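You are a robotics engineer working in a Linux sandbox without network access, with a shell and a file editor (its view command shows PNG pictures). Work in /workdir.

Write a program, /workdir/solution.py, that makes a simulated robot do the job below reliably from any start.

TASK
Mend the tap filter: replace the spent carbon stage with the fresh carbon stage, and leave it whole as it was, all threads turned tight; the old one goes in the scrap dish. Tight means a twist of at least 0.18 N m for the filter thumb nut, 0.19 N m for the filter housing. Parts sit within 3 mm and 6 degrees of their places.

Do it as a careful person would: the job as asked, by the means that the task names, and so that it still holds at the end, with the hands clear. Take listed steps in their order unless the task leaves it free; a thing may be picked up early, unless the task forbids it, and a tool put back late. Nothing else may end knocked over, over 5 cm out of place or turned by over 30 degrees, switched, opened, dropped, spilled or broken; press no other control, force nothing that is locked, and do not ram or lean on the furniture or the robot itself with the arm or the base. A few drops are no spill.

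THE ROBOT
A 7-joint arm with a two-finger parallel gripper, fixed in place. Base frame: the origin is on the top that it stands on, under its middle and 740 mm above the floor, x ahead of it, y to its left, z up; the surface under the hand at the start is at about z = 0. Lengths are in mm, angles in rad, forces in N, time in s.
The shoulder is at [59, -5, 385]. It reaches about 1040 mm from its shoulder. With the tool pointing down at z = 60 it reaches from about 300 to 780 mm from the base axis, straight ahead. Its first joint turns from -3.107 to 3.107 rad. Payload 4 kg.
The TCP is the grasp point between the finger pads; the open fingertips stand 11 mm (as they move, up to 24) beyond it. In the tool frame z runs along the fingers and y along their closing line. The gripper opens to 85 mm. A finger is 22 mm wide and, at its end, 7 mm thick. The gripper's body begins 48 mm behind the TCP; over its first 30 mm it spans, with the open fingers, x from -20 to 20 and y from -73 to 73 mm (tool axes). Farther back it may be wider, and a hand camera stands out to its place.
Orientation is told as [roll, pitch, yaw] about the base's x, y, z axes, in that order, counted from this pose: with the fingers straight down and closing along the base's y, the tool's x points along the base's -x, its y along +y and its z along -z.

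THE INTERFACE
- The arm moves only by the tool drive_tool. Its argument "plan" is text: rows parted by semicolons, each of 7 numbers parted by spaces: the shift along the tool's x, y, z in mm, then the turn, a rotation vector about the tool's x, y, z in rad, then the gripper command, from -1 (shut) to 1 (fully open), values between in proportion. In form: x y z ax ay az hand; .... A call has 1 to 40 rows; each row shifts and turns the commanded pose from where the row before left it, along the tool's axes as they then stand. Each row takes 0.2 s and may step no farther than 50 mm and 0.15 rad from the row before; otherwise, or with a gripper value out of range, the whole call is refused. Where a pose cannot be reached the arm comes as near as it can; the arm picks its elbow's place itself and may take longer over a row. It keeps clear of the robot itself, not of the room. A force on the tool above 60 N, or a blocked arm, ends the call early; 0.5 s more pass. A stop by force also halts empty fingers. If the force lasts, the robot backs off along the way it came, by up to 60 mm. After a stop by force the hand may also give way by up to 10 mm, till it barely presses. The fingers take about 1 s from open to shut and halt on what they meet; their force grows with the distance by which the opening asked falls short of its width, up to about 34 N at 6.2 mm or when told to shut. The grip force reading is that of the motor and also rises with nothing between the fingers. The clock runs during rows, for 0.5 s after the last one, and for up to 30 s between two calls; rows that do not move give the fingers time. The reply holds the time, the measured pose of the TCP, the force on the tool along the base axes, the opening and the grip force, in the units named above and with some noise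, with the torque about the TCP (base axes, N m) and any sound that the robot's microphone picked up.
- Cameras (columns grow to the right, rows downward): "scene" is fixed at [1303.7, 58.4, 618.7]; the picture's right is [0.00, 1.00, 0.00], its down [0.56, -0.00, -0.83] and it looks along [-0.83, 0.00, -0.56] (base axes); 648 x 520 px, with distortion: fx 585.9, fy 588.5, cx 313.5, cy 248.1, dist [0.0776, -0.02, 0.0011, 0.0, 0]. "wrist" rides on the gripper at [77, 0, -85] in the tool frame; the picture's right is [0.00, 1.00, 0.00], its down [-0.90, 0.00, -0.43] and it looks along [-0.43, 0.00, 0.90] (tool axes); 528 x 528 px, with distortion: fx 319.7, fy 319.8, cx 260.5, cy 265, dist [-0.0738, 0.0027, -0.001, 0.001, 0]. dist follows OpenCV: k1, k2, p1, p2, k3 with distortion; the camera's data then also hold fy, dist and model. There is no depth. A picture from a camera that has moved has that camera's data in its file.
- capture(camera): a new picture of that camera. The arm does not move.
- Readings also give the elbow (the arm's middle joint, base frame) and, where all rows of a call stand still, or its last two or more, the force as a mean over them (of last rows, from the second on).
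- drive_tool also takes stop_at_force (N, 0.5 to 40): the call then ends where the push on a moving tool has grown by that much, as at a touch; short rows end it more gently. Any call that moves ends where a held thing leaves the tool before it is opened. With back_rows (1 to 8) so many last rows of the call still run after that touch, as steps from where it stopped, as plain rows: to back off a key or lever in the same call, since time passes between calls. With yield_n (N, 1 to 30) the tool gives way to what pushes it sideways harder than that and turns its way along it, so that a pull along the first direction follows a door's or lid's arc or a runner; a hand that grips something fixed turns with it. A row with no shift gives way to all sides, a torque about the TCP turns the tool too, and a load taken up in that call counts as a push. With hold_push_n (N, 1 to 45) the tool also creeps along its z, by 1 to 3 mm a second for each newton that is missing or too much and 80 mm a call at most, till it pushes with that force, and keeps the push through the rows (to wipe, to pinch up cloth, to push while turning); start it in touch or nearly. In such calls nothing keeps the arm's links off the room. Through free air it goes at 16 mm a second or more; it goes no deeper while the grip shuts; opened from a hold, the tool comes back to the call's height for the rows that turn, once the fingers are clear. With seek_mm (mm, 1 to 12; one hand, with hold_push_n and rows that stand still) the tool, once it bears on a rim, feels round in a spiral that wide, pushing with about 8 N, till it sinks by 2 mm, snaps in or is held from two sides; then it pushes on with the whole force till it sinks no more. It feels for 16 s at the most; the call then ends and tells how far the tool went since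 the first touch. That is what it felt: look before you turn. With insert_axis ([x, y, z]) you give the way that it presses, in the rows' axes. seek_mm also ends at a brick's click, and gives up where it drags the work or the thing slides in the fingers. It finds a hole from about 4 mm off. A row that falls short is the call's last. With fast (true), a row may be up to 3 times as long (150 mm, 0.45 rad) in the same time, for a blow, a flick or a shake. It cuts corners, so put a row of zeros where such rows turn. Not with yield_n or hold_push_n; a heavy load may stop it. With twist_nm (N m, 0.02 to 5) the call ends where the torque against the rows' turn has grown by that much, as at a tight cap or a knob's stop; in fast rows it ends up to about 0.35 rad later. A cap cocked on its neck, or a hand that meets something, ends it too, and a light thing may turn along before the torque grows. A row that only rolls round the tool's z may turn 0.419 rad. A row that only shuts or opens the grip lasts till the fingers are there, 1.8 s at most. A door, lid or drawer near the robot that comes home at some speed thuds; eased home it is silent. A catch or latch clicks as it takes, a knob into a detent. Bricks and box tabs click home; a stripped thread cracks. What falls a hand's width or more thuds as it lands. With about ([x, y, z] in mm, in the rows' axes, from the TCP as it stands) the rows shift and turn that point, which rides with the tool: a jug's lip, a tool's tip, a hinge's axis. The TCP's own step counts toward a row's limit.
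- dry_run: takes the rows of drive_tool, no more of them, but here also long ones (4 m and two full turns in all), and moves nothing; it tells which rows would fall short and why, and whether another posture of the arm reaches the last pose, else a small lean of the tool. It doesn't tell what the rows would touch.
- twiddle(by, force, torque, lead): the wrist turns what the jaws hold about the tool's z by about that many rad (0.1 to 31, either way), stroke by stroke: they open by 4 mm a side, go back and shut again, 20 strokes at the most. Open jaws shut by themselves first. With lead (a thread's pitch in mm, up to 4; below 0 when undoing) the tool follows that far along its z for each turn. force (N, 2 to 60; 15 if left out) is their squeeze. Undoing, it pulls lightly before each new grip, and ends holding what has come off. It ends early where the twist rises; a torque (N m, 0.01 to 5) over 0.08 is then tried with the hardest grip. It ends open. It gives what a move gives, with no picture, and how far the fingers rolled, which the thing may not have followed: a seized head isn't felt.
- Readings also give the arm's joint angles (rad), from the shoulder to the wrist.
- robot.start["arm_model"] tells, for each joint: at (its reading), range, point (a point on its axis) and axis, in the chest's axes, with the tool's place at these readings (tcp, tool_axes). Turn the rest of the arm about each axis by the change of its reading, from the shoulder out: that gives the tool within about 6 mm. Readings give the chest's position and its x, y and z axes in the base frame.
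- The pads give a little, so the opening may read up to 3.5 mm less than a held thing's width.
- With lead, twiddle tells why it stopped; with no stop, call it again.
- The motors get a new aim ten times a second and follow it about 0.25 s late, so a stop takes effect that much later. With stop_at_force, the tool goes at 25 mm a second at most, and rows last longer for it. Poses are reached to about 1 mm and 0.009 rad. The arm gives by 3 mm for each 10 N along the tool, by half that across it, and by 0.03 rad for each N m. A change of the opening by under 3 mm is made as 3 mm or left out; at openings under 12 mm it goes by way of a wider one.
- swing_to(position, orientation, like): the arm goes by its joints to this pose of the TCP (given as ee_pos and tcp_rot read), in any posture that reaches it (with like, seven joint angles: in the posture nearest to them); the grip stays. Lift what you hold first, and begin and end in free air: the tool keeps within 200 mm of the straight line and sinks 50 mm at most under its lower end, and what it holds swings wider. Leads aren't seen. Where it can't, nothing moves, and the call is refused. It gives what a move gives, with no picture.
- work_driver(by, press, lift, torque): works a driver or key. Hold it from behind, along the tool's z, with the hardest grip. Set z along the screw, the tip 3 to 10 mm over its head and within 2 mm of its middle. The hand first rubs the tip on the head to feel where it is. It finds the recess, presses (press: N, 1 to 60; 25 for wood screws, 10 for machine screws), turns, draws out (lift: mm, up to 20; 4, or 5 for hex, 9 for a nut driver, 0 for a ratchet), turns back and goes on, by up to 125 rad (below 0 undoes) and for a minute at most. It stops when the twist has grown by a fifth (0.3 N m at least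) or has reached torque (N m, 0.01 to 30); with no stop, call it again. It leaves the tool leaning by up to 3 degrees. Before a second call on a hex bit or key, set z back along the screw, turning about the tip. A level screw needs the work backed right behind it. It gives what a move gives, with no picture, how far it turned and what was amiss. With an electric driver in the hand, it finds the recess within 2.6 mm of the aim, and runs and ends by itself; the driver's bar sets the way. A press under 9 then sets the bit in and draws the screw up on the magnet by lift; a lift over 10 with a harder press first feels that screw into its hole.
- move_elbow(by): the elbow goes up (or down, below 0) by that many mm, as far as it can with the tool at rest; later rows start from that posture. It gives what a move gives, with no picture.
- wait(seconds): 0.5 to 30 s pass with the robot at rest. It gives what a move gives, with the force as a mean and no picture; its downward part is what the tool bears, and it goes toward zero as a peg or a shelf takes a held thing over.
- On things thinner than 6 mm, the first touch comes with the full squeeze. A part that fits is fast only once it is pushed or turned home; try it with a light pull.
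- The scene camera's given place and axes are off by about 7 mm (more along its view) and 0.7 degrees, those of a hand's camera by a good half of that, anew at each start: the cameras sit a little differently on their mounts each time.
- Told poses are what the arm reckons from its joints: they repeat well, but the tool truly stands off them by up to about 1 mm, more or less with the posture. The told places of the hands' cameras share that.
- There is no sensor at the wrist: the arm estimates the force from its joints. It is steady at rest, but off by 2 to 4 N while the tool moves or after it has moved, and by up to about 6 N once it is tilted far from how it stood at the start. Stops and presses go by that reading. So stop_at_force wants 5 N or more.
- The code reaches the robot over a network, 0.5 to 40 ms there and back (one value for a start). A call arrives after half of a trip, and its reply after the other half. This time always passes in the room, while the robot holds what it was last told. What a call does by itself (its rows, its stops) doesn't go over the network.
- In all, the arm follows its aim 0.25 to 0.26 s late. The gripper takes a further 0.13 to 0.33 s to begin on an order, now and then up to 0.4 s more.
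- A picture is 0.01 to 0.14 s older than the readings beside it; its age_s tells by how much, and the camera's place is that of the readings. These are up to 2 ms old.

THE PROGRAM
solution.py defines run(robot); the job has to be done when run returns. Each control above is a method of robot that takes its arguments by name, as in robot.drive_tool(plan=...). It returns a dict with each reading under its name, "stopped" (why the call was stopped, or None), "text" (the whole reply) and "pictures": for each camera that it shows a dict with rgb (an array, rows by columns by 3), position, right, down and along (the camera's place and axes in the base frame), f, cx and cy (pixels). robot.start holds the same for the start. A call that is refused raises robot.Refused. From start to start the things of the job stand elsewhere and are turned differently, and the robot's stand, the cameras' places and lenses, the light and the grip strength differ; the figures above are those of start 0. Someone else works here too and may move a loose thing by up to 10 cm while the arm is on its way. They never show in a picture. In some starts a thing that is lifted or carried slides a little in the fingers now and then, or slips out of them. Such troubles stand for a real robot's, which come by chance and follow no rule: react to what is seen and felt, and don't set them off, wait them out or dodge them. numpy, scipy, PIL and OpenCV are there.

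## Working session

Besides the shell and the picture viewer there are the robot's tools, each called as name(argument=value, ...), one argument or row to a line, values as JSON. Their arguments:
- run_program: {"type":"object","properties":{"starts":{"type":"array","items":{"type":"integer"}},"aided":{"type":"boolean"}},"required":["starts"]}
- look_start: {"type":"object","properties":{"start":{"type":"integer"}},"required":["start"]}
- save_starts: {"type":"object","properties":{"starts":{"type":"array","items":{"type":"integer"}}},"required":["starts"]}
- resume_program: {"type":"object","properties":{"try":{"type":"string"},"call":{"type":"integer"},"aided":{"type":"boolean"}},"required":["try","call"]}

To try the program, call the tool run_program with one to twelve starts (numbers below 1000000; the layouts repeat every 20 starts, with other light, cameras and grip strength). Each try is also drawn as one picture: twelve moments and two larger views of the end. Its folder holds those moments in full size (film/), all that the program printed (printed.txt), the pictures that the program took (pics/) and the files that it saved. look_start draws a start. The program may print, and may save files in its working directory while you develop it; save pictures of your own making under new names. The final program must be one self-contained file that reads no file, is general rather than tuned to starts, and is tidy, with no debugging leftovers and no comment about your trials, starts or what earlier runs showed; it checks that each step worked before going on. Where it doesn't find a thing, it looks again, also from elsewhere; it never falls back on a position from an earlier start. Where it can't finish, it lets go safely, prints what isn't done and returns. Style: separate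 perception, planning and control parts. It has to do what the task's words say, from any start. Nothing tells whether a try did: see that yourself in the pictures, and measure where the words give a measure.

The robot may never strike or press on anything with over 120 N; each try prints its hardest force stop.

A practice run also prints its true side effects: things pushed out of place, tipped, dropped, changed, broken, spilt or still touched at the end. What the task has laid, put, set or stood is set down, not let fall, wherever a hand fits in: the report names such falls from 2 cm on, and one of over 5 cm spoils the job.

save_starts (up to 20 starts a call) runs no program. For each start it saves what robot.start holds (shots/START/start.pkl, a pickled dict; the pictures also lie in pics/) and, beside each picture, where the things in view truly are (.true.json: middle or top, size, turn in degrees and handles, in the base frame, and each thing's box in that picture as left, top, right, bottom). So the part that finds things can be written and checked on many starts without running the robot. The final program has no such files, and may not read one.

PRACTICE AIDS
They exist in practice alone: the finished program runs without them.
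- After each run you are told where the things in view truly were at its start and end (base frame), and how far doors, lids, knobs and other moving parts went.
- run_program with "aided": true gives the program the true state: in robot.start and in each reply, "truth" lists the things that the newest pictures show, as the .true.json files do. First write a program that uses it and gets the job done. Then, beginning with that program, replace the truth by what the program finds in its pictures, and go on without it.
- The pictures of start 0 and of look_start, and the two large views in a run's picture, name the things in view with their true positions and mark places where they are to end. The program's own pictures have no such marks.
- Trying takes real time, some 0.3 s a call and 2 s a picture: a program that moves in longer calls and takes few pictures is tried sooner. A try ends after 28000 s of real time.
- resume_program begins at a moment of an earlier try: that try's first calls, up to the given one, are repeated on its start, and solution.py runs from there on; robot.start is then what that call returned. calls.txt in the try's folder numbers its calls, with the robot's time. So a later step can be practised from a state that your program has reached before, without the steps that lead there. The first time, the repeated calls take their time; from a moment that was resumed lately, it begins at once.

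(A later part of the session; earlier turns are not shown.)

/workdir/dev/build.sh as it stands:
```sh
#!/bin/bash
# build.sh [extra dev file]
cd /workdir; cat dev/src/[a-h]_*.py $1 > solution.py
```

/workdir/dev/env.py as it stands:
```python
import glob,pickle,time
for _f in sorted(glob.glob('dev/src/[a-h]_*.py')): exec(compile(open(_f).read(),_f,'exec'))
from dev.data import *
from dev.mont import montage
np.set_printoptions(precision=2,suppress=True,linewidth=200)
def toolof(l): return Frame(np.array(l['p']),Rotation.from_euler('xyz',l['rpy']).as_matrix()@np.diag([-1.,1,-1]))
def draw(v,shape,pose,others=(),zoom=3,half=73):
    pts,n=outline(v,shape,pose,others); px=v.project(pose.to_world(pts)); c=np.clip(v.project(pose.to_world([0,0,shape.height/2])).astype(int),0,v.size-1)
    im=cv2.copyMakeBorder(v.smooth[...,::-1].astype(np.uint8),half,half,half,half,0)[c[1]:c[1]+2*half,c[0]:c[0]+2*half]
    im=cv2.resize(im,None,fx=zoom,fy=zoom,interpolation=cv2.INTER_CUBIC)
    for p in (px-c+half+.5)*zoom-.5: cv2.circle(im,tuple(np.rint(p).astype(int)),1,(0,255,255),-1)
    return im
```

```bash
cd /workdir
cat > dev/lg.sh <<'E'
#!/bin/bash
# lg.sh RUN FROM TO [grep]
awk -v a=$2 -v b=$3 '$1>=a && $1<=b' /workdir/runs/$1/log.txt | grep -E "${4:-.}" | sed -e 's/, /,/g; s/  */ /g; s/<pick//; s/drive //' | cut -c1-${W:-190}
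E
chmod +x dev/lg.sh; dev/lg.sh 015_start9 0 131 | grep -v -E "PIC|wait|travel|set_fing"
```

```text
 2 1.9 move<survey<survey p [542.8,-0.6,347.6] r [0.0,0.002,-0.002] F [0.0,0.0,0.0] tq 0.0 g 85.3 j [1.4,-2.5] 
 3 6.1 swing straighten<survey<survey p [542.8,-0.8,347.9] r [0.0,-0.002,1.138] F [-0.2,-1.8,0.0] tq -0.1 g 85.3 j [0.0,-2.0] 
 5 8.0 move<look_down_on<study_filter p [623.5,-156.6,329.2] r [0.004,0.004,0.871] F [0.0,0.4,0.0] tq 0.0 g 85.3 j [0.1,-1.9] 
 8 10.0 move<look_down_on<look_round p [615.9,-176.5,299.7] r [0.0,0.004,0.838] F [-0.1,0.7,1.5] tq 0.03 g 85.3 j [0.2,-1.9] 
 11 15.0 move<look_down_on<look_round p [615.9,-176.7,300.1] r [0.0,0.0,2.836] F [0.0,0.1,0.4] tq -0.11 g 85.3 j [-0.3,-0.2] 
 14 20.0 move<look_down_on<look_round p [616.8,-176.4,300.8] r [0.0,0.002,-1.447] F [0.3,-0.3,0.3] tq -0.09 g 85.3 j [-0.8,1.7] 
 16 21.1 calibrate 0.90 [620.3,-174.2,0.0] [0.0241,1.7922,1.1876,-0.0072,-0.0046,-0.0002]
 17 22.7 move<look_down_on<look_round p [620.3,-173.8,184.9] r [0.0,-0.002,-1.44] F [0.5,-0.5,0.0] tq 0.0 g 85.3 j [-0.7,1.6] 
 20 27.7 move<look_down_on<look_round p [620.9,-174.7,185.2] r [0.002,0.003,2.841] F [0.1,-0.1,0.4] tq 0.04 g 85.3 j [-0.3,-0.2] 
 23 32.6 move<look_down_on<look_round p [620.8,-174.0,184.8] r [-0.002,-0.004,0.845] F [1.2,-0.4,0.6] tq -0.22 g 85.3 j [0.2,-1.8] 
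 25 33.6 calibrate 0.90 [620.4,-174.3,0.0] [0.6047,1.2382,1.4136,-0.0087,-0.0089,0.0103]
 25 33.6 find_spout 140
 26 33.6 candidates fresh carbon stage 0.95 [399.2,-220.6,0.0] ax [0.0,0.0,1.0]; 0.84 [416.9,-235.6,22.8] ax [-0.767,0.642,-0.0]; 0.83 [398.7,-220.9,22.8] ax [0.787,-0.616,-0.0] T [401.0,-23
 30 38.7 candidates fresh carbon stage 0.77 [398.4,-234.7,0.0] ax [0.0,0.0,1.0]; 0.48 [384.6,-235.4,22.8] ax [0.995,-0.096,0.0]; 0.45 [392.3,-225.7,22.8] ax [0.406,-0.914,0.0] T [401.0,-236.
 31 38.7 find_dish [340.0,-100.0,0.0]
 35 43.0 find_dish [344.0,-120.0,0.0]
 40 49.0 track_foot 0.95 [620.3,-173.9,0.0] T [622.0,-175.0,36.0] 141.0
 40 49.0 track housing True (0.65,0.65) [620.5,-174.1,24.0] ax [0.0,0.0,1.0] T [622.0,-175.0,83.0] tilt 0 yaw 141.0
 41 49.8 move<hover_over<take p [620.3,-174.6,198.5] r [0.003,0.002,1.045] F [0.1,0.8,0.4] tq -0.07 g 55.1 j [0.2,-1.7] 
 42 52.3 feel<take p [620.1,-174.1,149.0] r [0.003,0.002,1.045] F [-0.1,-0.9,2.0] tq 0.04 g 55.1 j [0.2,-1.7] {'stop_at_force': 9.0}
 48 56.9 fit_held housing 0.58 [3.1,1.0,122.1] ax [-0.016,-0.007,-1.0] T [622.0,-175.0,83.0] tilt 0 yaw 141.0
 48 56.9 take [0.8,1.0,125.0] ax [-0.002,-0.007,-1.0]
 49 59.3 screw<unscrew<draw_off_rod p [620.7,-175.2,149.2] r [-0.005,0.001,1.55] F [2.7,-2.1,0.9] tq 0.05 g 35.7 j [0.0,-1.3] 
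 50 60.4 rise<unscrew<draw_off_rod p [620.6,-175.2,149.2] r [-0.007,0.002,1.549] F [3.9,-2.4,-2.1] tq 0.04 g 35.7 j [0.0,-1.3] 
 51 63.5 screw<unscrew<draw_off_rod p [619.8,-175.4,150.6] r [-0.007,0.0,-1.738] F [1.6,-2.0,-2.3] tq -0.21 g 35.7 j [-0.7,1.3] 
 52 64.6 rise<unscrew<draw_off_rod p [619.9,-175.4,150.6] r [-0.007,0.0,-1.737] F [1.8,-2.7,0.6] tq -0.16 g 35.7 j [-0.7,1.3] 
 53 65.7 rise<comes_free<unscrew p [619.6,-175.2,150.7] r [-0.005,-0.002,-1.736] F [1.5,-1.8,-4.8] tq -0.05 g 35.7 j [-0.7,1.3] 
 54 66.8 rise<comes_free<unscrew p [620.1,-175.6,150.5] r [-0.009,0.0,-1.737] F [0.5,-1.4,-0.4] tq -0.1 g 35.7 j [-0.7,1.3] 
 54 66.8 comes_free False
 56 71.1 screw<regrip<unscrew p [621.0,-173.9,150.1] r [-0.005,-0.002,1.14] F [0.8,0.0,0.7] tq 0.09 g 48.4 j [1.0,-1.1] 
 58 72.1 track_foot 0.93 [620.2,-174.1,0.0] T [622.0,-175.0,36.0] 140.0
 59 72.9 move<regrip<unscrew p [620.6,-174.2,150.2] r [-0.003,-0.002,1.145] F [1.0,-0.1,0.2] tq 0.13 g 48.4 j [1.0,-1.1] 
 62 76.3 rise<unscrew<draw_off_rod p [620.9,-174.3,150.3] r [-0.007,-0.002,1.145] F [4.3,-0.8,-2.5] tq 0.13 g 35.7 j [1.0,-1.1] 
 63 79.7 screw<unscrew<draw_off_rod p [620.3,-175.9,151.7] r [-0.003,-0.002,-1.737] F [2.3,-3.3,-5.5] tq -0.1 g 35.7 j [-0.3,1.5] 
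 64 80.8 rise<unscrew<draw_off_rod p [620.6,-176.2,151.6] r [-0.007,0.0,-1.736] F [1.6,-3.2,-3.2] tq -0.07 g 35.7 j [-0.3,1.5] 
 65 81.9 rise<comes_free<unscrew p [619.8,-175.5,151.9] r [0.0,-0.004,-1.737] F [2.4,-4.0,-9.3] tq -0.02 g 35.7 j [-0.3,1.5] 
 66 83.0 rise<comes_free<unscrew p [620.4,-176.0,151.7] r [-0.005,0.0,-1.736] F [2.0,-4.8,-3.7] tq 0.09 g 35.7 j [-0.3,1.5] 
 66 83.0 comes_free False
 68 88.3 screw<regrip<unscrew p [620.5,-174.3,151.9] r [-0.009,-0.005,1.14] F [0.0,0.0,-0.4] tq 0.01 g 48.4 j [1.1,-1.1] 
 70 89.4 track_foot 0.93 [620.8,-173.6,0.0] T [622.0,-175.0,36.0] 141.0
 71 90.1 move<regrip<unscrew p [620.8,-173.8,151.7] r [-0.007,-0.003,1.143] F [0.1,0.0,0.1] tq -0.11 g 48.4 j [1.1,-1.1] 
 74 93.8 rise<unscrew<draw_off_rod p [621.3,-174.6,151.6] r [-0.007,0.002,1.141] F [3.0,-2.4,-3.4] tq -0.13 g 36.0 j [1.1,-1.1] 
 75 97.2 screw<unscrew<draw_off_rod p [620.2,-175.4,153.2] r [-0.001,0.002,-1.742] F [3.2,-2.8,-4.2] tq -0.19 g 36.0 j [-0.3,1.5] 
 76 98.3 rise<unscrew<draw_off_rod p [620.7,-175.7,153.0] r [-0.003,0.002,-1.742] F [2.2,-2.6,-0.8] tq -0.14 g 36.0 j [-0.3,1.5] 
 77 99.4 rise<comes_free<unscrew p [620.2,-175.3,153.2] r [-0.001,0.0,-1.742] F [3.0,-3.2,-6.4] tq -0.22 g 36.0 j [-0.3,1.5] 
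 78 100.5 rise<comes_free<unscrew p [620.6,-175.6,153.0] r [-0.003,0.002,-1.742] F [2.3,-2.7,-0.8] tq -0.23 g 36.0 j [-0.3,1.5] 
 78 100.5 comes_free False
 80 105.0 screw<regrip<unscrew p [620.8,-173.3,154.0] r [-0.002,-0.003,1.138] F [1.2,-0.6,1.1] tq -0.15 g 48.4 j [0.8,-1.2] 
 82 106.0 track_foot 0.92 [620.7,-173.5,0.0] T [622.0,-175.0,36.0] 141.0
 83 106.7 move<regrip<unscrew p [620.5,-173.7,153.8] r [-0.002,-0.003,1.14] F [0.6,-0.2,0.8] tq -0.21 g 48.4 j [0.8,-1.2] 
 86 110.3 rise<unscrew<draw_off_rod p [621.3,-174.1,154.0] r [-0.004,0.003,1.138] F [2.6,-1.9,-1.4] tq -0.16 g 35.7 j [0.8,-1.2] 
 87 113.8 screw<unscrew<draw_off_rod p [620.6,-173.6,156.0] r [-0.004,0.004,-1.742] F [0.3,0.4,-0.9] tq -0.04 g 35.7 j [-0.3,1.5] 
 88 114.9 rise<unscrew<draw_off_rod p [620.6,-173.5,155.6] r [-0.002,0.002,-1.742] F [-0.4,0.6,2.5] tq -0.01 g 35.7 j [-0.3,1.5] 
 89 116.0 rise<comes_free<unscrew p [620.9,-173.6,158.7] r [0.0,0.0,-1.742] F [-0.1,-0.2,-1.6] tq -0.19 g 35.7 j [-0.3,1.5] 
 89 116.0 comes_free True
 90 118.3 move<draw_off_rod p [620.2,-173.3,244.9] r [0.0,0.0,-1.742] F [0.0,-0.4,-1.4] tq -0.28 g 35.1 j [-0.4,1.5] 
 95 125.0 fit_held housing 0.51 [1.8,0.0,124.2] ax [0.014,-0.0,-1.0] T [561.0,17.0,80.0] tilt 1 yaw 124.0
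 95 125.0 check_hold [1.8,0.0,124.2] ax [0.014,-0.0,-1.0]
 96 126.5 feel<lower_onto<put_aside p [556.1,15.8,135.6] r [0.002,0.014,-3.14] F [1.1,0.2,0.1] tq -0.16 g 35.1 j [-0.0,-0.1] {'stop_at_force': 7.0}
 97 128.4 feel<lower_onto<put_aside p [556.6,16.1,128.2] r [0.002,0.014,-3.14] F [0.6,-0.4,1.5] tq 0.02 g 35.1 j [-0.0,-0.1] {'stop_at_force': 6.0} stopped in row 7: the force on the tool ch
 97 128.4 lower_onto True goal [556.5,16.0,124.2] at [556.6,16.1,128.2]
 99 131.0 move<release<put_aside p [556.6,16.3,178.6] r [0.0,0.014,-3.14] F [0.2,-0.3,-1.3] tq -0.2 g 49.3 j [-0.0,-0.1] 
 101 132.1 track housing True (0.57,0.57) [556.7,16.9,0.0] ax [0.0,0.0,1.0] T [558.0,17.0,59.0] tilt 0 yaw 124.0
 106 138.7 track_foot 0.82 [620.5,-173.6,0.0] T [622.0,-175.0,36.0] 141.0
 106 138.7 track thumb nut True (0.51,0.51) [620.8,-173.3,96.0] ax [0.0,0.0,1.0] T [622.0,-175.0,103.0] tilt 0 yaw 141.0
 107 139.5 move<hover_over<take p [621.0,-173.1,170.7] r [0.002,0.0,1.045] F [-0.5,0.2,0.6] tq -0.07 g 49.3 j [0.5,-1.5] 
 108 142.0 feel<take p [620.2,-173.4,121.2] r [0.002,0.0,1.045] F [-0.2,0.2,1.0] tq -0.05 g 49.3 j [0.5,-1.5] {'stop_at_force': 9.0}
 114 146.4 fit_held thumb nut 0.74 [-1.5,0.1,26.4] ax [0.06,-0.002,-0.998] T [622.0,-175.0,103.0] tilt 0 yaw 141.0
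 114 146.4 take [-0.5,0.1,25.7] ax [-0.0,-0.002,-1.0]
 115 148.8 screw<unscrew<draw_off_rod p [621.0,-173.4,121.5] r [0.003,0.002,1.546] F [1.6,-2.1,3.6] tq -0.06 g 31.6 j [0.4,-1.0] 
 116 149.9 rise<unscrew<draw_off_rod p [621.0,-173.4,121.5] r [0.005,0.002,1.546] F [1.8,-1.2,-0.7] tq -0.03 g 31.6 j [0.4,-1.0] 
 117 153.0 screw<unscrew<draw_off_rod p [620.5,-176.6,122.3] r [0.0,-0.005,-1.736] F [-0.2,-3.5,-3.9] tq -0.26 g 31.6 j [-0.4,1.4] 
 118 154.1 rise<unscrew<draw_off_rod p [620.4,-176.6,122.3] r [0.005,-0.004,-1.733] F [-1.9,-3.8,-0.1] tq -0.25 g 31.6 j [-0.4,1.4] 
 119 155.2 rise<comes_free<unscrew p [620.4,-176.6,122.3] r [0.004,-0.004,-1.733] F [0.8,-4.4,-6.6] tq -0.24 g 31.6 j [-0.4,1.4] 
 120 156.3 rise<comes_free<unscrew p [620.4,-176.6,122.3] r [0.005,-0.004,-1.733] F [-2.1,-3.7,-0.1] tq -0.23 g 31.6 j [-0.4,1.4] 
 120 156.3 comes_free False
 122 161.1 screw<regrip<unscrew p [621.3,-172.9,121.2] r [-0.005,-0.002,1.138] F [1.2,0.0,1.9] tq -0.08 g 43.5 j [0.9,-1.1] 
 124 162.1 track_foot 0.83 [620.9,-173.6,0.0] T [622.0,-175.0,36.0] 141.0
 125 162.9 move<regrip<unscrew p [620.8,-173.1,120.9] r [-0.004,-0.002,1.143] F [0.7,-0.1,1.8] tq -0.09 g 43.5 j [0.9,-1.1] 
 128 166.8 rise<unscrew<draw_off_rod p [621.7,-173.4,121.2] r [-0.004,-0.002,1.143] F [6.1,-1.8,-1.9] tq -0.06 g 31.6 j [0.9,-1.1] 
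 129 170.2 screw<unscrew<draw_off_rod p [620.8,-176.4,121.4] r [0.0,-0.005,-1.74] F [-0.1,-3.0,-4.5] tq -0.19 g 31.6 j [-0.3,1.5] 
 130 171.3 rise<unscrew<draw_off_rod p [620.8,-176.4,121.4] r [0.0,-0.005,-1.738] F [-1.6,-2.4,1.0] tq -0.18 g 31.6 j [-0.3,1.5] 
 131 172.4 rise<comes_free<unscrew p [620.8,-176.3,121.4] r [-0.002,-0.005,-1.738] F [1.2,-3.2,-4.9] tq -0.17 g 31.6 j [-0.3,1.5] 
 131 172.4 PRINT Thumb nut: the arm fell short of its aim.
```

```bash
cd /workdir && W=215 dev/lg.sh 015_start11 290 700 'PRINT|track |candid|take \[|lower_onto |check_hold|fit_held|track_foot|comes_free [TF]' | awk 'NR<=75'
```

```text
 290 393.5 PRINT Thumb nut: the arm fell short of its aim.
 301 411.2 track_foot 0.78 [625.5,-200.2,0.0] T [625.0,-201.0,36.0] -178.0
 301 411.2 track thumb nut True (0.69,0.69) [625.3,-200.7,103.5] ax [0.0,0.0,1.0] T [624.0,-201.0,110.0] tilt 0 yaw -142.0
 309 418.9 fit_held thumb nut 0.69 [-1.5,-0.7,25.4] ax [0.033,0.002,-0.999] T [624.0,-201.0,110.0] tilt 0 yaw -142.0
 309 418.9 take [-0.5,-0.7,24.7] ax [0.0,0.002,-1.0]
 315 428.4 comes_free False
 319 434.9 track_foot 0.75 [625.7,-199.9,0.0] T [625.0,-201.0,36.0] -178.0
 326 445.4 comes_free True
 332 454.2 fit_held thumb nut 0.59 [-2.6,0.0,27.7] ax [0.058,0.0,-0.998] T [476.0,-212.0,32.0] tilt 0 yaw 99.0
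 332 454.2 check_hold [-2.6,0.0,27.7] ax [0.058,0.0,-0.998]
 334 457.8 lower_onto True goal [476.7,-212.7,27.8] at [477.4,-213.0,25.4]
 338 461.4 track thumb nut True (0.65,0.65) [479.6,-213.0,0.0] ax [0.0,0.0,1.0] T [478.0,-214.0,8.0] tilt 0 yaw 99.0
 344 467.2 track_foot 0.77 [625.9,-200.1,0.0] T [625.0,-201.0,36.0] -178.0
 344 467.2 track sediment stage True (0.6,0.6) [626.3,-200.4,72.0] ax [0.0,0.0,1.0] T [625.0,-201.0,84.0] tilt 0 yaw -178.0
 352 475.6 fit_held sediment stage 0.77 [0.4,-0.6,24.9] ax [-0.029,0.0,-1.0] T [625.0,-201.0,84.0] tilt 0 yaw -178.0
 352 475.6 take [-0.8,-0.6,26.0] ax [-0.005,0.0,-1.0]
 358 482.8 fit_held sediment stage 0.64 [0.8,-0.6,24.0] ax [-0.007,-0.0,-1.0] T [559.0,-330.0,38.0] tilt 0 yaw 137.0
 358 482.8 check_hold [-0.4,-0.6,25.1] ax [0.016,0.0,-1.0]
 360 486.5 lower_onto True goal [559.5,-327.7,25.1] at [560.5,-328.2,26.3]
 364 490.1 track sediment stage True (0.63,0.63) [559.5,-327.6,0.0] ax [0.0,0.0,1.0] T [558.0,-328.0,12.0] tilt 0 yaw 137.0
 370 500.9 track_foot 0.85 [625.5,-200.2,0.0] T [625.0,-201.0,36.0] -178.0
 370 500.9 track spent carbon stage False (0.48,0.58) [625.5,-200.2,48.0] ax [0.0,0.0,1.0] T [625.0,-201.0,60.0] tilt 0 yaw -178.0
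 374 504.3 candidates spent carbon stage 0.65 [618.5,-194.2,22.8] ax [0.992,-0.123,0.0]; 0.59 [641.8,-195.9,22.8] ax [-1.0,0.023,0.0]; 0.56 [621.4,-206.4,22.8] ax [0.301,0.954,-0.0] T [625.0,-201.0,60.0] tilt 0 yaw 
 378 507.8 candidates spent carbon stage 0.44 [627.1,-198.2,48.0] ax [0.0,0.0,1.0] T [625.0,-201.0,60.0] tilt 0 yaw -178.0
 379 507.8 candidates spent carbon stage 0.69 [631.3,-207.8,48.0] ax [0.0,0.0,1.0] T [625.0,-201.0,60.0] tilt 0 yaw -178.0
 383 511.4 candidates spent carbon stage 0.60 [626.4,-188.3,48.0] ax [0.0,0.0,1.0] T [625.0,-201.0,60.0] tilt 0 yaw -178.0
 386 516.5 candidates spent carbon stage 0.60 [617.9,-185.0,22.8] ax [0.716,-0.698,-0.0]; 0.59 [636.8,-206.2,48.0] ax [0.0,0.0,1.0]; 0.57 [627.5,-206.0,22.8] ax [0.267,0.964,-0.0] T [625.0,-201.0,60.0] tilt 0 yaw -1
 389 521.9 candidates spent carbon stage 0.66 [630.5,-210.7,22.8] ax [-0.798,0.603,-0.0]; 0.66 [615.4,-207.1,48.0] ax [0.0,0.0,1.0]; 0.59 [622.1,-205.9,0.0] ax [0.0,0.0,1.0] T [625.0,-201.0,60.0] tilt 0 yaw -178.0
 393 528.9 candidates spent carbon stage 0.58 [631.7,-196.9,48.0] ax [0.0,0.0,1.0] T [625.0,-201.0,60.0] tilt 0 yaw -178.0
 394 528.9 candidates spent carbon stage 0.78 [631.3,-207.8,48.0] ax [0.0,0.0,1.0] T [625.0,-201.0,60.0] tilt 0 yaw -178.0
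 398 535.3 candidates spent carbon stage 0.67 [623.3,-194.9,48.0] ax [0.0,0.0,1.0] T [625.0,-201.0,60.0] tilt 0 yaw -178.0
 399 535.3 candidates spent carbon stage 0.75 [631.3,-207.7,48.0] ax [0.0,0.0,1.0] T [625.0,-201.0,60.0] tilt 0 yaw -178.0
 399 535.3 PRINT Spent carbon stage: the spent carbon stage is nowhere to be seen.
 405 540.0 candidates spent carbon stage 0.51 [621.8,-197.4,48.0] ax [0.0,0.0,1.0] T [625.0,-201.0,60.0] tilt 0 yaw -178.0
 409 545.5 candidates spent carbon stage 0.56 [616.3,-187.0,22.8] ax [0.696,-0.718,-0.0]; 0.55 [627.8,-209.4,22.8] ax [0.312,0.95,-0.0]; 0.55 [634.2,-207.1,22.8] ax [-0.39,0.921,0.0] T [625.0,-201.0,60.0] tilt 0 yaw
 413 549.0 candidates spent carbon stage 0.60 [625.7,-185.5,22.8] ax [0.334,-0.942,0.0]; 0.59 [621.8,-202.0,22.8] ax [0.994,0.11,0.0]; 0.56 [634.3,-204.3,48.0] ax [0.0,0.0,1.0] T [625.0,-201.0,60.0] tilt 0 yaw -178.
 417 552.4 candidates spent carbon stage 0.43 [628.6,-200.8,48.0] ax [0.0,0.0,1.0] T [625.0,-201.0,60.0] tilt 0 yaw -178.0
 418 552.4 candidates spent carbon stage 0.78 [631.3,-207.8,48.0] ax [0.0,0.0,1.0] T [625.0,-201.0,60.0] tilt 0 yaw -178.0
 422 558.5 candidates spent carbon stage 0.62 [620.7,-190.5,22.8] ax [0.81,-0.587,-0.0]; 0.61 [633.3,-188.5,22.8] ax [-0.796,-0.606,0.0]; 0.59 [636.2,-210.9,22.8] ax [-0.332,0.943,0.0] T [625.0,-201.0,60.0] tilt 0 y
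 425 563.9 candidates spent carbon stage 0.65 [625.8,-186.0,22.8] ax [0.381,-0.925,0.0]; 0.58 [626.9,-200.9,22.8] ax [0.693,0.721,0.0]; 0.55 [622.1,-200.3,22.8] ax [0.997,0.083,0.0] T [625.0,-201.0,60.0] tilt 0 yaw 
 428 569.3 candidates spent carbon stage 0.68 [617.7,-191.9,22.8] ax [0.336,-0.942,0.0]; 0.66 [641.0,-198.2,22.8] ax [-0.833,-0.553,0.0]; 0.65 [631.0,-211.4,22.8] ax [-0.747,0.665,-0.0] T [625.0,-201.0,60.0] tilt 0 
 432 576.3 candidates spent carbon stage 0.59 [632.6,-197.2,48.0] ax [0.0,0.0,1.0] T [625.0,-201.0,60.0] tilt 0 yaw -178.0
 433 576.3 candidates spent carbon stage 0.73 [631.3,-207.8,48.0] ax [0.0,0.0,1.0] T [625.0,-201.0,60.0] tilt 0 yaw -178.0
 437 582.7 candidates spent carbon stage 0.68 [638.2,-191.7,22.8] ax [-0.805,0.593,-0.0]; 0.64 [618.8,-176.9,22.8] ax [0.794,-0.608,-0.0]; 0.63 [619.4,-187.5,22.8] ax [1.0,0.026,0.0] T [625.0,-201.0,60.0] tilt 0 yaw
 438 582.7 candidates spent carbon stage 0.64 [631.3,-207.8,48.0] ax [0.0,0.0,1.0] T [625.0,-201.0,60.0] tilt 0 yaw -178.0
 438 582.7 PRINT Spent carbon stage: the spent carbon stage is nowhere to be seen.
 444 588.0 candidates spent carbon stage 0.59 [624.9,-198.0,48.0] ax [0.0,0.0,1.0] T [625.0,-201.0,60.0] tilt 0 yaw -178.0
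 448 592.0 candidates spent carbon stage 0.73 [630.7,-202.3,48.0] ax [0.0,0.0,1.0]; 0.63 [628.1,-208.8,22.8] ax [0.281,0.96,-0.0]; 0.61 [635.8,-185.3,22.8] ax [-0.287,-0.958,0.0] T [625.0,-201.0,60.0] tilt 0 yaw -17
 453 599.6 track_foot 0.83 [625.4,-200.0,0.0] T [625.0,-201.0,36.0] -178.0
 453 599.6 track spent carbon stage False (0.22,0.46) [630.6,-202.0,48.0] ax [0.0,0.0,1.0] T [625.0,-201.0,60.0] tilt 0 yaw -178.0
 457 602.9 candidates spent carbon stage 0.46 [626.1,-198.9,48.0] ax [0.0,0.0,1.0] T [625.0,-201.0,60.0] tilt 0 yaw -178.0
 461 606.2 candidates spent carbon stage 0.43 [626.7,-198.4,48.0] ax [0.0,0.0,1.0] T [625.0,-201.0,60.0] tilt 0 yaw -178.0
 462 606.2 candidates spent carbon stage 0.75 [631.3,-207.9,48.0] ax [0.0,0.0,1.0] T [625.0,-201.0,60.0] tilt 0 yaw -178.0
 466 609.8 candidates spent carbon stage 0.68 [623.3,-191.6,22.8] ax [0.718,-0.696,-0.0]; 0.62 [623.0,-188.7,48.0] ax [0.0,0.0,1.0]; 0.58 [634.1,-209.7,22.8] ax [-0.303,0.953,0.0] T [625.0,-201.0,60.0] tilt 0 yaw -1
 469 615.2 candidates spent carbon stage 0.64 [625.3,-205.3,22.8] ax [0.267,0.964,-0.0]; 0.62 [624.2,-182.3,22.8] ax [0.343,-0.939,0.0]; 0.61 [636.4,-206.7,48.0] ax [0.0,0.0,1.0] T [625.0,-201.0,60.0] tilt 0 yaw -17
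 472 620.9 candidates spent carbon stage 0.66 [619.7,-206.5,48.0] ax [0.0,0.0,1.0]; 0.59 [625.6,-212.7,22.8] ax [-0.358,0.934,0.0]; 0.58 [617.0,-189.5,22.8] ax [0.364,-0.931,0.0] T [625.0,-201.0,60.0] tilt 0 yaw -17
 476 627.8 candidates spent carbon stage 0.66 [632.2,-197.3,48.0] ax [0.0,0.0,1.0] T [625.0,-201.0,60.0] tilt 0 yaw -178.0
 477 627.8 candidates spent carbon stage 0.73 [631.2,-207.9,48.0] ax [0.0,0.0,1.0] T [625.0,-201.0,60.0] tilt 0 yaw -178.0
 481 632.8 candidates spent carbon stage 0.62 [623.5,-194.6,48.0] ax [0.0,0.0,1.0] T [625.0,-201.0,60.0] tilt 0 yaw -178.0
 482 632.8 candidates spent carbon stage 0.78 [631.3,-208.0,48.0] ax [0.0,0.0,1.0] T [625.0,-201.0,60.0] tilt 0 yaw -178.0
 482 632.8 PRINT Spent carbon stage: the spent carbon stage is nowhere to be seen.
 488 637.5 candidates spent carbon stage 0.55 [621.6,-197.3,48.0] ax [0.0,0.0,1.0] T [625.0,-201.0,60.0] tilt 0 yaw -178.0
 492 641.5 candidates spent carbon stage 0.65 [630.2,-202.0,48.0] ax [0.0,0.0,1.0]; 0.60 [642.9,-196.9,22.8] ax [-0.994,-0.112,0.0]; 0.58 [622.2,-199.4,22.8] ax [0.998,0.061,0.0] T [625.0,-201.0,60.0] tilt 0 yaw -17
 497 648.8 track_foot 0.83 [625.4,-200.4,0.0] T [625.0,-201.0,36.0] -178.0
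 497 648.8 track spent carbon stage True (0.55,0.55) [625.6,-201.1,48.0] ax [0.0,0.0,1.0] T [625.0,-201.0,60.0] tilt 0 yaw -178.0
 505 657.9 fit_held spent carbon stage 0.73 [2.8,0.5,24.8] ax [-0.023,-0.002,-1.0] T [625.0,-201.0,60.0] tilt 0 yaw -178.0
 505 657.9 take [0.6,0.5,26.6] ax [-0.003,-0.002,-1.0]
 514 672.9 lower_onto True goal [343.5,-35.6,31.6] at [343.4,-35.6,31.7]
 518 676.7 track spent carbon stage True (0.64,0.64) [344.1,-34.6,5.0] ax [0.0,0.0,1.0] T [344.0,-36.0,17.0] tilt 0 yaw 92.0
 524 682.8 track fresh carbon stage True (0.81,0.81) [465.3,-101.0,0.0] ax [0.0,0.0,1.0] T [464.0,-102.0,12.0] tilt 0 yaw -108.0
 532 691.4 fit_held fresh carbon stage 0.73 [-0.3,-0.8,25.1] ax [0.042,-0.005,-0.999] T [465.0,-101.0,12.0] tilt 0 yaw -108.0
 532 691.4 take [-0.8,-0.8,25.8] ax [-0.005,-0.005,-1.0]
 537 699.2 fit_held fresh carbon stage 0.52 [-1.3,-0.8,26.8] ax [0.062,-0.005,-0.998] T [627.0,-201.0,132.0] tilt 0 yaw 12.0
 537 699.2 check_hold [-1.7,-0.8,27.5] ax [0.015,-0.005,-1.0]
 537 699.2 track_foot 0.87 [625.4,-200.3,0.0] T [625.0,-201.0,36.0] -178.0
```

```bash
cd /workdir && wc -l dev/src/* dev/z_dev.py && cat dev/src/a_head.py dev/src/b_things.py dev/src/c_view.py
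```

```text
  110 dev/src/a_head.py
  116 dev/src/b_things.py
  196 dev/src/c_view.py
  144 dev/src/d_find.py
  271 dev/src/e_plan.py
  114 dev/src/f_arm.py
  493 dev/src/g_job.py
   76 dev/z_dev.py
 1520 total
"""Replace the spent carbon stage of the tap filter and close the filter again.

The file has four parts: what is known of the things, perception, planning and
control. The job at the end of the file puts them together. Lengths are in mm,
angles in rad, in the robot's base frame.
"""
import math
from contextlib import suppress
from dataclasses import dataclass
from functools import lru_cache, partial
from itertools import chain

import cv2
import numpy as np
from scipy import ndimage
from scipy.optimize import least_squares
from scipy.spatial.transform import Rotation

UP = np.array([0.0, 0.0, 1.0])


def unit(vector):
    return vector / np.linalg.norm(vector, axis=-1, keepdims=True)


def turn(rotation_vector):
    return Rotation.from_rotvec(rotation_vector).as_matrix()


def turn_between(a, b):
    """The shortest rotation that takes the direction a to the direction b."""
    normal = np.cross(a, b)
    size = np.linalg.norm(normal)
    if size < 1e-9:
        return np.eye(3) if a @ b > 0 else turn([math.pi, 0, 0])
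    return turn(normal / size * math.atan2(size, a @ b))


def wrap(angle):
    return (angle + math.pi) % math.tau - math.pi


def heading(angle):
    return np.array([math.cos(angle), math.sin(angle), 0.0])


def circle(radius, z, count):
    angle = np.linspace(0, math.tau, count, endpoint=False)
    return np.column_stack([radius * np.cos(angle), radius * np.sin(angle), np.full(count, z)])


def dots_along(corners, spacing):
    """Evenly spaced points on the line through these corners."""
    corners = np.asarray(corners, float)
    return np.vstack([np.linspace(a, b, math.ceil(np.linalg.norm(b - a) / spacing) + 1)
                      for a, b in zip(corners, corners[1:])])


def at_height(place, z):
    return np.array([place[0], place[1], z], float)


def apart(a, b):
    """Distance between two places, seen from above."""
    return math.hypot(a[0] - b[0], a[1] - b[1])


@dataclass
class Frame:
    """A position with three axes (the columns of axes)."""
    origin: np.ndarray
    axes: np.ndarray

    @classmethod
    def along(cls, origin, axis=UP):
        return cls(np.array(origin, float), turn_between(UP, axis))

    @property
    def axis(self):
        return self.axes[:, 2]

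    @property
    def tilt(self):
        return math.acos(np.clip(self.axis[2], -1, 1))

    def shifted(self, shift):
        return Frame(self.origin + shift, self.axes)

    def turned(self, rotation_vector, pivot):
        rotation = turn(rotation_vector)
        return Frame(pivot + rotation @ (self.origin - pivot), rotation @ self.axes)

    def inverse(self):
        return Frame(-self.origin @ self.axes, self.axes.T)

    def to_world(self, points):
        return np.asarray(points, float) @ self.axes.T + self.origin

    def to_local(self, points):
        return (np.asarray(points, float) - self.origin) @ self.axes

    def carry(self, local):
        """The frame that is given in this one, in the world."""
        return Frame(self.to_world(local.origin), self.axes @ local.axes)

    def relate(self, other):
        """The other frame, given in this one."""
        return self.inverse().carry(other)


# ----------------------------------------------------------------------------
# What is known of the things
# ----------------------------------------------------------------------------

@dataclass(frozen=True)
class Shape:
    """A round body. Its frame lies in the middle of its underside, z along its axis."""
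    solids: tuple       # (radius, low, high): cylinders that fill it
    rings: tuple        # (radius, z): circular edges
    walls: tuple = ()   # (radius, low, high): sides that show as straight edges

    @property
    def radius(self):
        return max(radius for radius, _, _ in self.solids)

    @property
    def height(self):
        return max(high for _, _, high in self.solids)

    def corners(self):
        return np.vstack([circle(radius, z, 24) for radius, *ends in self.solids for z in ends])


@dataclass(frozen=True)
class Grip:
    height: float       # of the gripped point on the part's axis
    depth: float        # how far that point lies beyond the TCP
    width: float        # the opening that the fingers then read


@dataclass(frozen=True)
class Thread:
    pitch: float
    turn: float         # from where it takes to where it is tight

    def rise(self, angle):
        return self.pitch * angle / math.tau


@dataclass(frozen=True)
class Part:
    name: str
    shape: Shape
    colour: tuple
    patch: tuple        # (radius, z) of a circle within the coloured portion
    seat: float         # height of its underside in the closed filter
    end_grip: Grip
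    side_grip: Grip
    thread: Thread = None


# Limits of log(red / green), log(blue / green) and log(brightness), counted from the table's wood.
USUAL_WOOD = (0.15, -0.23, 4.85)
WOOD = ((-0.045, 0.03), (-0.07, 0.03), (-0.8, 0.45))
BLUE = ((-1.6, -0.33), (0.42, 1.5), (-2.0, 0.6))
TEAL = ((-0.42, -0.185), (0.1, 0.33), (-0.7, 0.5))
BLACK = ((-0.3, -0.02), (0.1, 0.42), (-2.6, -0.45))
WHITE = ((-0.2, -0.02), (0.08, 0.32), (-0.15, 0.9))
OLIVE = ((-0.03, 0.25), (-0.5, -0.07), (-1.6, -0.2))

STAGE = Shape(solids=((23.8, 0.5, 23), (23.2, 0, 24)),
              rings=((23.3, 24), (6.6, 24), (24, 0.8), (6.6, 0)), walls=((23.9, 1, 23),))
STAGE_GRIP = Grip(14, 12, 47.7)
NUT_GRIP = Grip(9, 16, 31.2)
FRESH = Part("fresh carbon stage", STAGE, BLACK, (11, 20), 48, STAGE_GRIP, STAGE_GRIP)
SPENT = Part("spent carbon stage", STAGE, OLIVE, (11, 20), 48, STAGE_GRIP, STAGE_GRIP)
SEDIMENT = Part("sediment stage", STAGE, WHITE, (11, 20), 72, STAGE_GRIP, STAGE_GRIP)
NUT = Part("thumb nut",
           Shape(solids=((15.3, 2, 14), (14.5, 0, 15)),
                 rings=((14.9, 15), (4.6, 14.9), (15.3, 2), (4.6, 0)), walls=((15.5, 1, 14),)),
           BLUE, (10, 12), 96, NUT_GRIP, NUT_GRIP, Thread(1.25, 37.7))
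HOUSING = Part("housing",
               Shape(solids=((27.5, 0, 96), (29.5, 96, 97.5), (27, 97.5, 101), (16.7, 101, 117)),
                     rings=((16.7, 117.3), (29.8, 97.2), (27.5, 0)), walls=((27.5, 0, 95), (18, 103, 117))),
               BLUE, (11, 108), 24, Grip(110, 15, 36), Grip(75, 14, 55), Thread(3.0, 12.6))

FOOT = Shape(solids=((58, 0, 22),), rings=((58.5, 22), (35.25, 31.5), (31.75, 31)))
CLOSED_FILTER = Part("filter",
                     Shape(solids=FOOT.solids + tuple((radius, low + HOUSING.seat, high + HOUSING.seat)
                                                      for radius, low, high in HOUSING.shape.solids),
                           rings=((16.7, 141.3), (29.8, 121.2), (58.5, 22))),
                     BLUE, (20, 123), 0, HOUSING.end_grip, HOUSING.side_grip)
MINERAL_TOP = 48
ROD_TOP = 108
CORE = Shape(solids=((24, 22, MINERAL_TOP), (5, 22, 95), (3.5, 22, ROD_TOP)), rings=())
# Middle lines of the two pipes, in the foot's frame, whose x points to the spout.
SPOUT = ((54, 0, 22), (81, 0, 55), (84, 0, 108), (87, 6, 119), (102, 42, 118), (104, 47, 96))
INLET = ((34, -50, 16), (46, -68, 16))
DISH_HALF_SIZE = (65, 55)
DISH_FLOOR, DISH_RIM = 5, 25

SHOULDER = np.array([60.0, 0.0, 385.0])
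WRIST_BEHIND_TCP = 310
WRIST_REACH = 722
WIDEST_GAP = 85
POINTING_DOWN = np.diag([-1.0, 1.0, -1.0])


def finger_boxes(gap):
    """Boxes (low corner, high corner) in the tool's frame that cover the fingers."""
    tip = np.interp(gap, [0, 35, 48, 60, 72, 85], [24, 22.5, 21, 19, 16, 11])
    boxes = []
    for side in (-1, 1):
        for half_x, near, far, back, front in ((11.5, 0, 8, -18, tip), (15, 5, 19, -30, tip - 6),
                                               (21, 2, 45, -75, -13)):
            low, high = sorted((side * (gap / 2 + near), side * (gap / 2 + far)))
            boxes.append(((-half_x, low, back), (half_x, high, front)))
    return boxes


PALM_BOX = ((-24, -75, -80), (24, 75, -46))
WRIST_BOXES = (((-42, -48, -360), (42, 48, -78)),
               ((50, -28, -130), (103, 28, -62)),
               ((-60, -28, -145), (-40, 28, -106)))


# ----------------------------------------------------------------------------
# Perception
# ----------------------------------------------------------------------------

EDGE_STRENGTH = 0.05


class View:
    """One picture, with its camera's geometry and its colours relative to the table."""

    def __init__(self, picture, mount=None, tool=None, gap=None):
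        self.told = Frame(np.array(picture["position"], float),
                          np.array([picture["right"], picture["down"], picture["along"]], float).T)
        self.mount = np.zeros(6) if mount is None else mount
        self.tool, self.gap = tool, gap
        self.focal = np.array([picture["f"], picture.get("fy", picture["f"])], float)
        self.centre = np.array([picture["cx"], picture["cy"]], float)
        self.distortion = np.array(picture.get("dist", np.zeros(5)), float)
        rgb = np.asarray(picture["rgb"], np.float32)
        self.size = np.array(rgb.shape[1::-1])
        self.smooth = cv2.GaussianBlur(rgb, (0, 0), 0.8)
        self.colour = self._colours()

    def camera(self, mount=None):
        """The camera's frame: the told one, shifted and turned by the mounting error."""
        mount = self.mount if mount is None else mount
        return self.told.carry(Frame(mount[:3], turn(mount[3:])))

    def project(self, points, mount=None):
        local = self.camera(mount).to_local(points)
        flat = np.clip(local[..., :2] / np.maximum(local[..., 2:], 1.0), -1.6, 1.6)
        x, y = flat[..., 0], flat[..., 1]
        k1, k2, p1, p2, k3 = self.distortion
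        r2 = x * x + y * y
        radial = 1 + r2 * (k1 + r2 * (k2 + r2 * k3))
        bent = np.stack([x * radial + 2 * p1 * x * y + p2 * (r2 + 2 * x * x),
                         y * radial + p1 * (r2 + 2 * y * y) + 2 * p2 * x * y], -1)
        return bent * self.focal + self.centre

    def scale_at(self, point):
        """Pixels to the millimetre at that point."""
        return self.focal[0] / max(self.camera().to_local(point)[2], 1.0)

    def shows(self, points, margin=3):
        """Which points lie in the picture and are not behind the gripper."""
        pixels = self.project(points)
        shown = np.all((pixels >= margin) & (pixels < self.size - margin), axis=-1)
        if self.tool is None:
            return shown
        eye = self.tool.to_local(self.camera().origin)
        way = self.tool.to_local(points[shown]) - eye
        way[np.abs(way) < 1e-6] = 1e-6
        hidden = np.zeros(len(way), bool)
        for low, high in np.array([PALM_BOX, *finger_boxes(self.gap)]):
            a, b = (low - 1 - eye) / way, (high + 1 - eye) / way
            enter, leave = np.minimum(a, b).max(-1), np.maximum(a, b).min(-1)
            hidden |= (enter < leave) & (enter < 1) & (leave > 0)
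        shown[shown] = ~hidden
        return shown

    def sees(self, colour, points):
        """Which of the points show that colour."""
        pixels = np.clip(np.rint(self.project(points)).astype(int), 0, self.size - 1)
        found = self.colour[pixels[..., 1], pixels[..., 0]]
        low, high = np.array(colour, np.float32).T
        return np.all((found >= low) & (found <= high), axis=-1)

    def _colours(self):
        """Red over green, blue over green and brightness, as logarithms counted from the wood's."""
        log = np.log(cv2.GaussianBlur(self.smooth, (0, 0), 0.9) + 4)
        colour = np.dstack([log[..., 0] - log[..., 1], log[..., 2] - log[..., 1], log.mean(-1)])
        sample = colour[::5, ::5].reshape(-1, 3)
        sample = sample[(sample[:, 0] > 0) & (sample[:, 1] < -0.1) & (sample[:, 2] > 3.8)]
        if len(sample) < 100:
            return colour - np.array(USUAL_WOOD, np.float32)
        # Wood is the yellowest large surface: walls and floor are redder.
        yellowness = -sample[:, 1] - 0.5 * sample[:, 0]
        wood = np.median(sample[yellowness >= np.percentile(yellowness, 70)], axis=0)
        for _ in range(4):
            near = np.linalg.norm(sample[:, :2] - wood[:2], axis=1) < 0.04
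            wood = np.median(sample[near], axis=0) if near.any() else wood
        return colour - wood


def behind(points, eye, bodies):
    """Which points are hidden from the eye by the bodies, each a (shape, pose)."""
    steps = np.arange(1.0, 130.0, 2.5)[:, None, None]
    samples = points + steps * unit(eye - points)
    hidden = np.zeros(len(points), bool)
    for shape, pose in bodies:
        local = pose.to_local(samples)
        radius, z = np.hypot(local[..., 0], local[..., 1]), local[..., 2]
        for r, low, high in shape.solids:
            hidden |= ((radius < r - 0.3) & (z > low + 0.2) & (z < high - 0.2)).any(0)
    return hidden


def outline(view, shape, pose, others=()):
    """Visible points on the shape's edges (in its own frame) and their normals in the picture."""
    eye = view.camera().origin
    points, tangents = [], []
    for radius, z in shape.rings:
        points.append(circle(radius, z, int(np.clip(3 * radius, 20, 90))))
        tangents.append(np.cross(UP, points[-1]) / radius)
    x, y, _ = pose.to_local(eye)
    for radius, low, high in shape.walls:
        if math.hypot(x, y) > 2 * radius:
            z = np.arange(low + 2, high - 1, 2.5)
            for side in (-1, 1):
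                angle = math.atan2(y, x) + side * math.acos(radius / math.hypot(x, y))
                points.append(radius * heading(angle) + z[:, None] * UP)
                tangents.append(np.tile(UP, (len(z), 1)))
    points, tangents = np.vstack(points), np.vstack(tangents)
    world = pose.to_world(points)
    keep = view.shows(world, margin=6) & ~behind(world, eye, [(shape, pose), *others])
    along = unit(view.project(pose.to_world(points + 0.2 * tangents)) - view.project(world) + 1e-9)
    return points[keep], np.column_stack([-along[keep, 1], along[keep, 0]])


def find_edges(view, pixels, normals, reach):
    """For each pixel: the offset of the best colour edge along its normal, and the edge's strength."""
    step = 0.5
    offsets = np.arange(-reach - 1.5, reach + 1.51, step)
    profile = 0
    for aside in (-1.2, 0.0, 1.2):
        start = pixels + aside * np.column_stack([normals[:, 1], -normals[:, 0]])
        grid = (start[:, None] + offsets[:, None] * normals[:, None]).astype(np.float32)
        profile = profile + cv2.remap(view.smooth, grid[..., 0], grid[..., 1], cv2.INTER_CUBIC,
                                      borderMode=cv2.BORDER_REPLICATE) / 3
    level = profile.mean(axis=(1, 2))[:, None] + 40
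    strength = np.linalg.norm(profile[:, 2:] - profile[:, :-2], axis=-1) / level
    before, here, after = strength[:, :-2], strength[:, 1:-1], strength[:, 2:]
    offsets = offsets[2:-2]
    worth = np.where((here >= before) & (here > after), here, 0) * np.exp(-0.5 * (offsets / reach) ** 2)
    rows, best = np.arange(len(pixels)), worth.argmax(1)
    a, b, c = before[rows, best], here[rows, best], after[rows, best]
    fine = np.clip(0.5 * (a - c) / np.minimum(a - 2 * b + c, -1e-6), -0.5, 0.5)
    return offsets[best] + fine * step, np.where(worth[rows, best] > 0, b, 0)


@dataclass
class Fit:
    pose: Frame
    support: float      # share of the outline that lies on edges of the pictures
    mount: np.ndarray


def fit_shape(views, shape, pose, spread, axes=np.eye(3), others=(), mount_spread=None,
              reaches=(4.0, 2.5, 1.5, 1.5)):
    """Pull the shape's outline onto the pictures' edges.

    spread tells how far the pose may be off: three shifts and three turns along the
    given axes, 0 where it is fixed. With mount_spread the hand camera's mounting
    error is fitted too.
    """
    spread = np.concatenate([spread, np.zeros(6) if mount_spread is None else mount_spread])
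    free = np.flatnonzero(spread)
    mount = views[0].mount.copy()

    def unpack(values):
        change = np.zeros(12)
        change[free] = values * spread[free]
        moved = Frame(pose.origin + axes @ change[:3], turn(axes @ change[3:6]) @ pose.axes)
        return moved, None if mount_spread is None else mount + change[6:]

    def misses(values, marks):
        moved, fitted = unpack(values)
        return np.concatenate([((view.project(moved.to_world(points), fitted) - goals) * normals).sum(1)
                               for view, points, normals, goals in marks])

    values, support = np.zeros(len(free)), 0.0
    for reach in reaches:
        moved, fitted = unpack(values)
        marks, strengths = [], []
        for view in views:
            points, normals = outline(view, shape, moved, others)
            if len(points):
                pixels = view.project(moved.to_world(points), fitted)
                offsets, strength = find_edges(view, pixels, normals, reach)
                marks.append((view, points, normals, pixels + offsets[:, None] * normals))
                strengths.append(strength)
        if sum(map(len, strengths)) < 15:
            return Fit(pose, 0.0, mount)
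        strength = np.concatenate(strengths)
        weight = strength ** 2 / (strength ** 2 + EDGE_STRENGTH ** 2)

        def residuals(trial):
            miss = misses(trial, marks) / (0.3 * reach)
            return np.concatenate([np.sqrt(weight * np.log1p(miss ** 2)) * np.sign(miss), trial])

        values = least_squares(residuals, values, max_nfev=15).x
        support = float(np.mean((np.abs(misses(values, marks)) < 1.0) & (strength > EDGE_STRENGTH / 2)))
    moved, fitted = unpack(values)
    return Fit(moved, support, mount if fitted is None else fitted)
```

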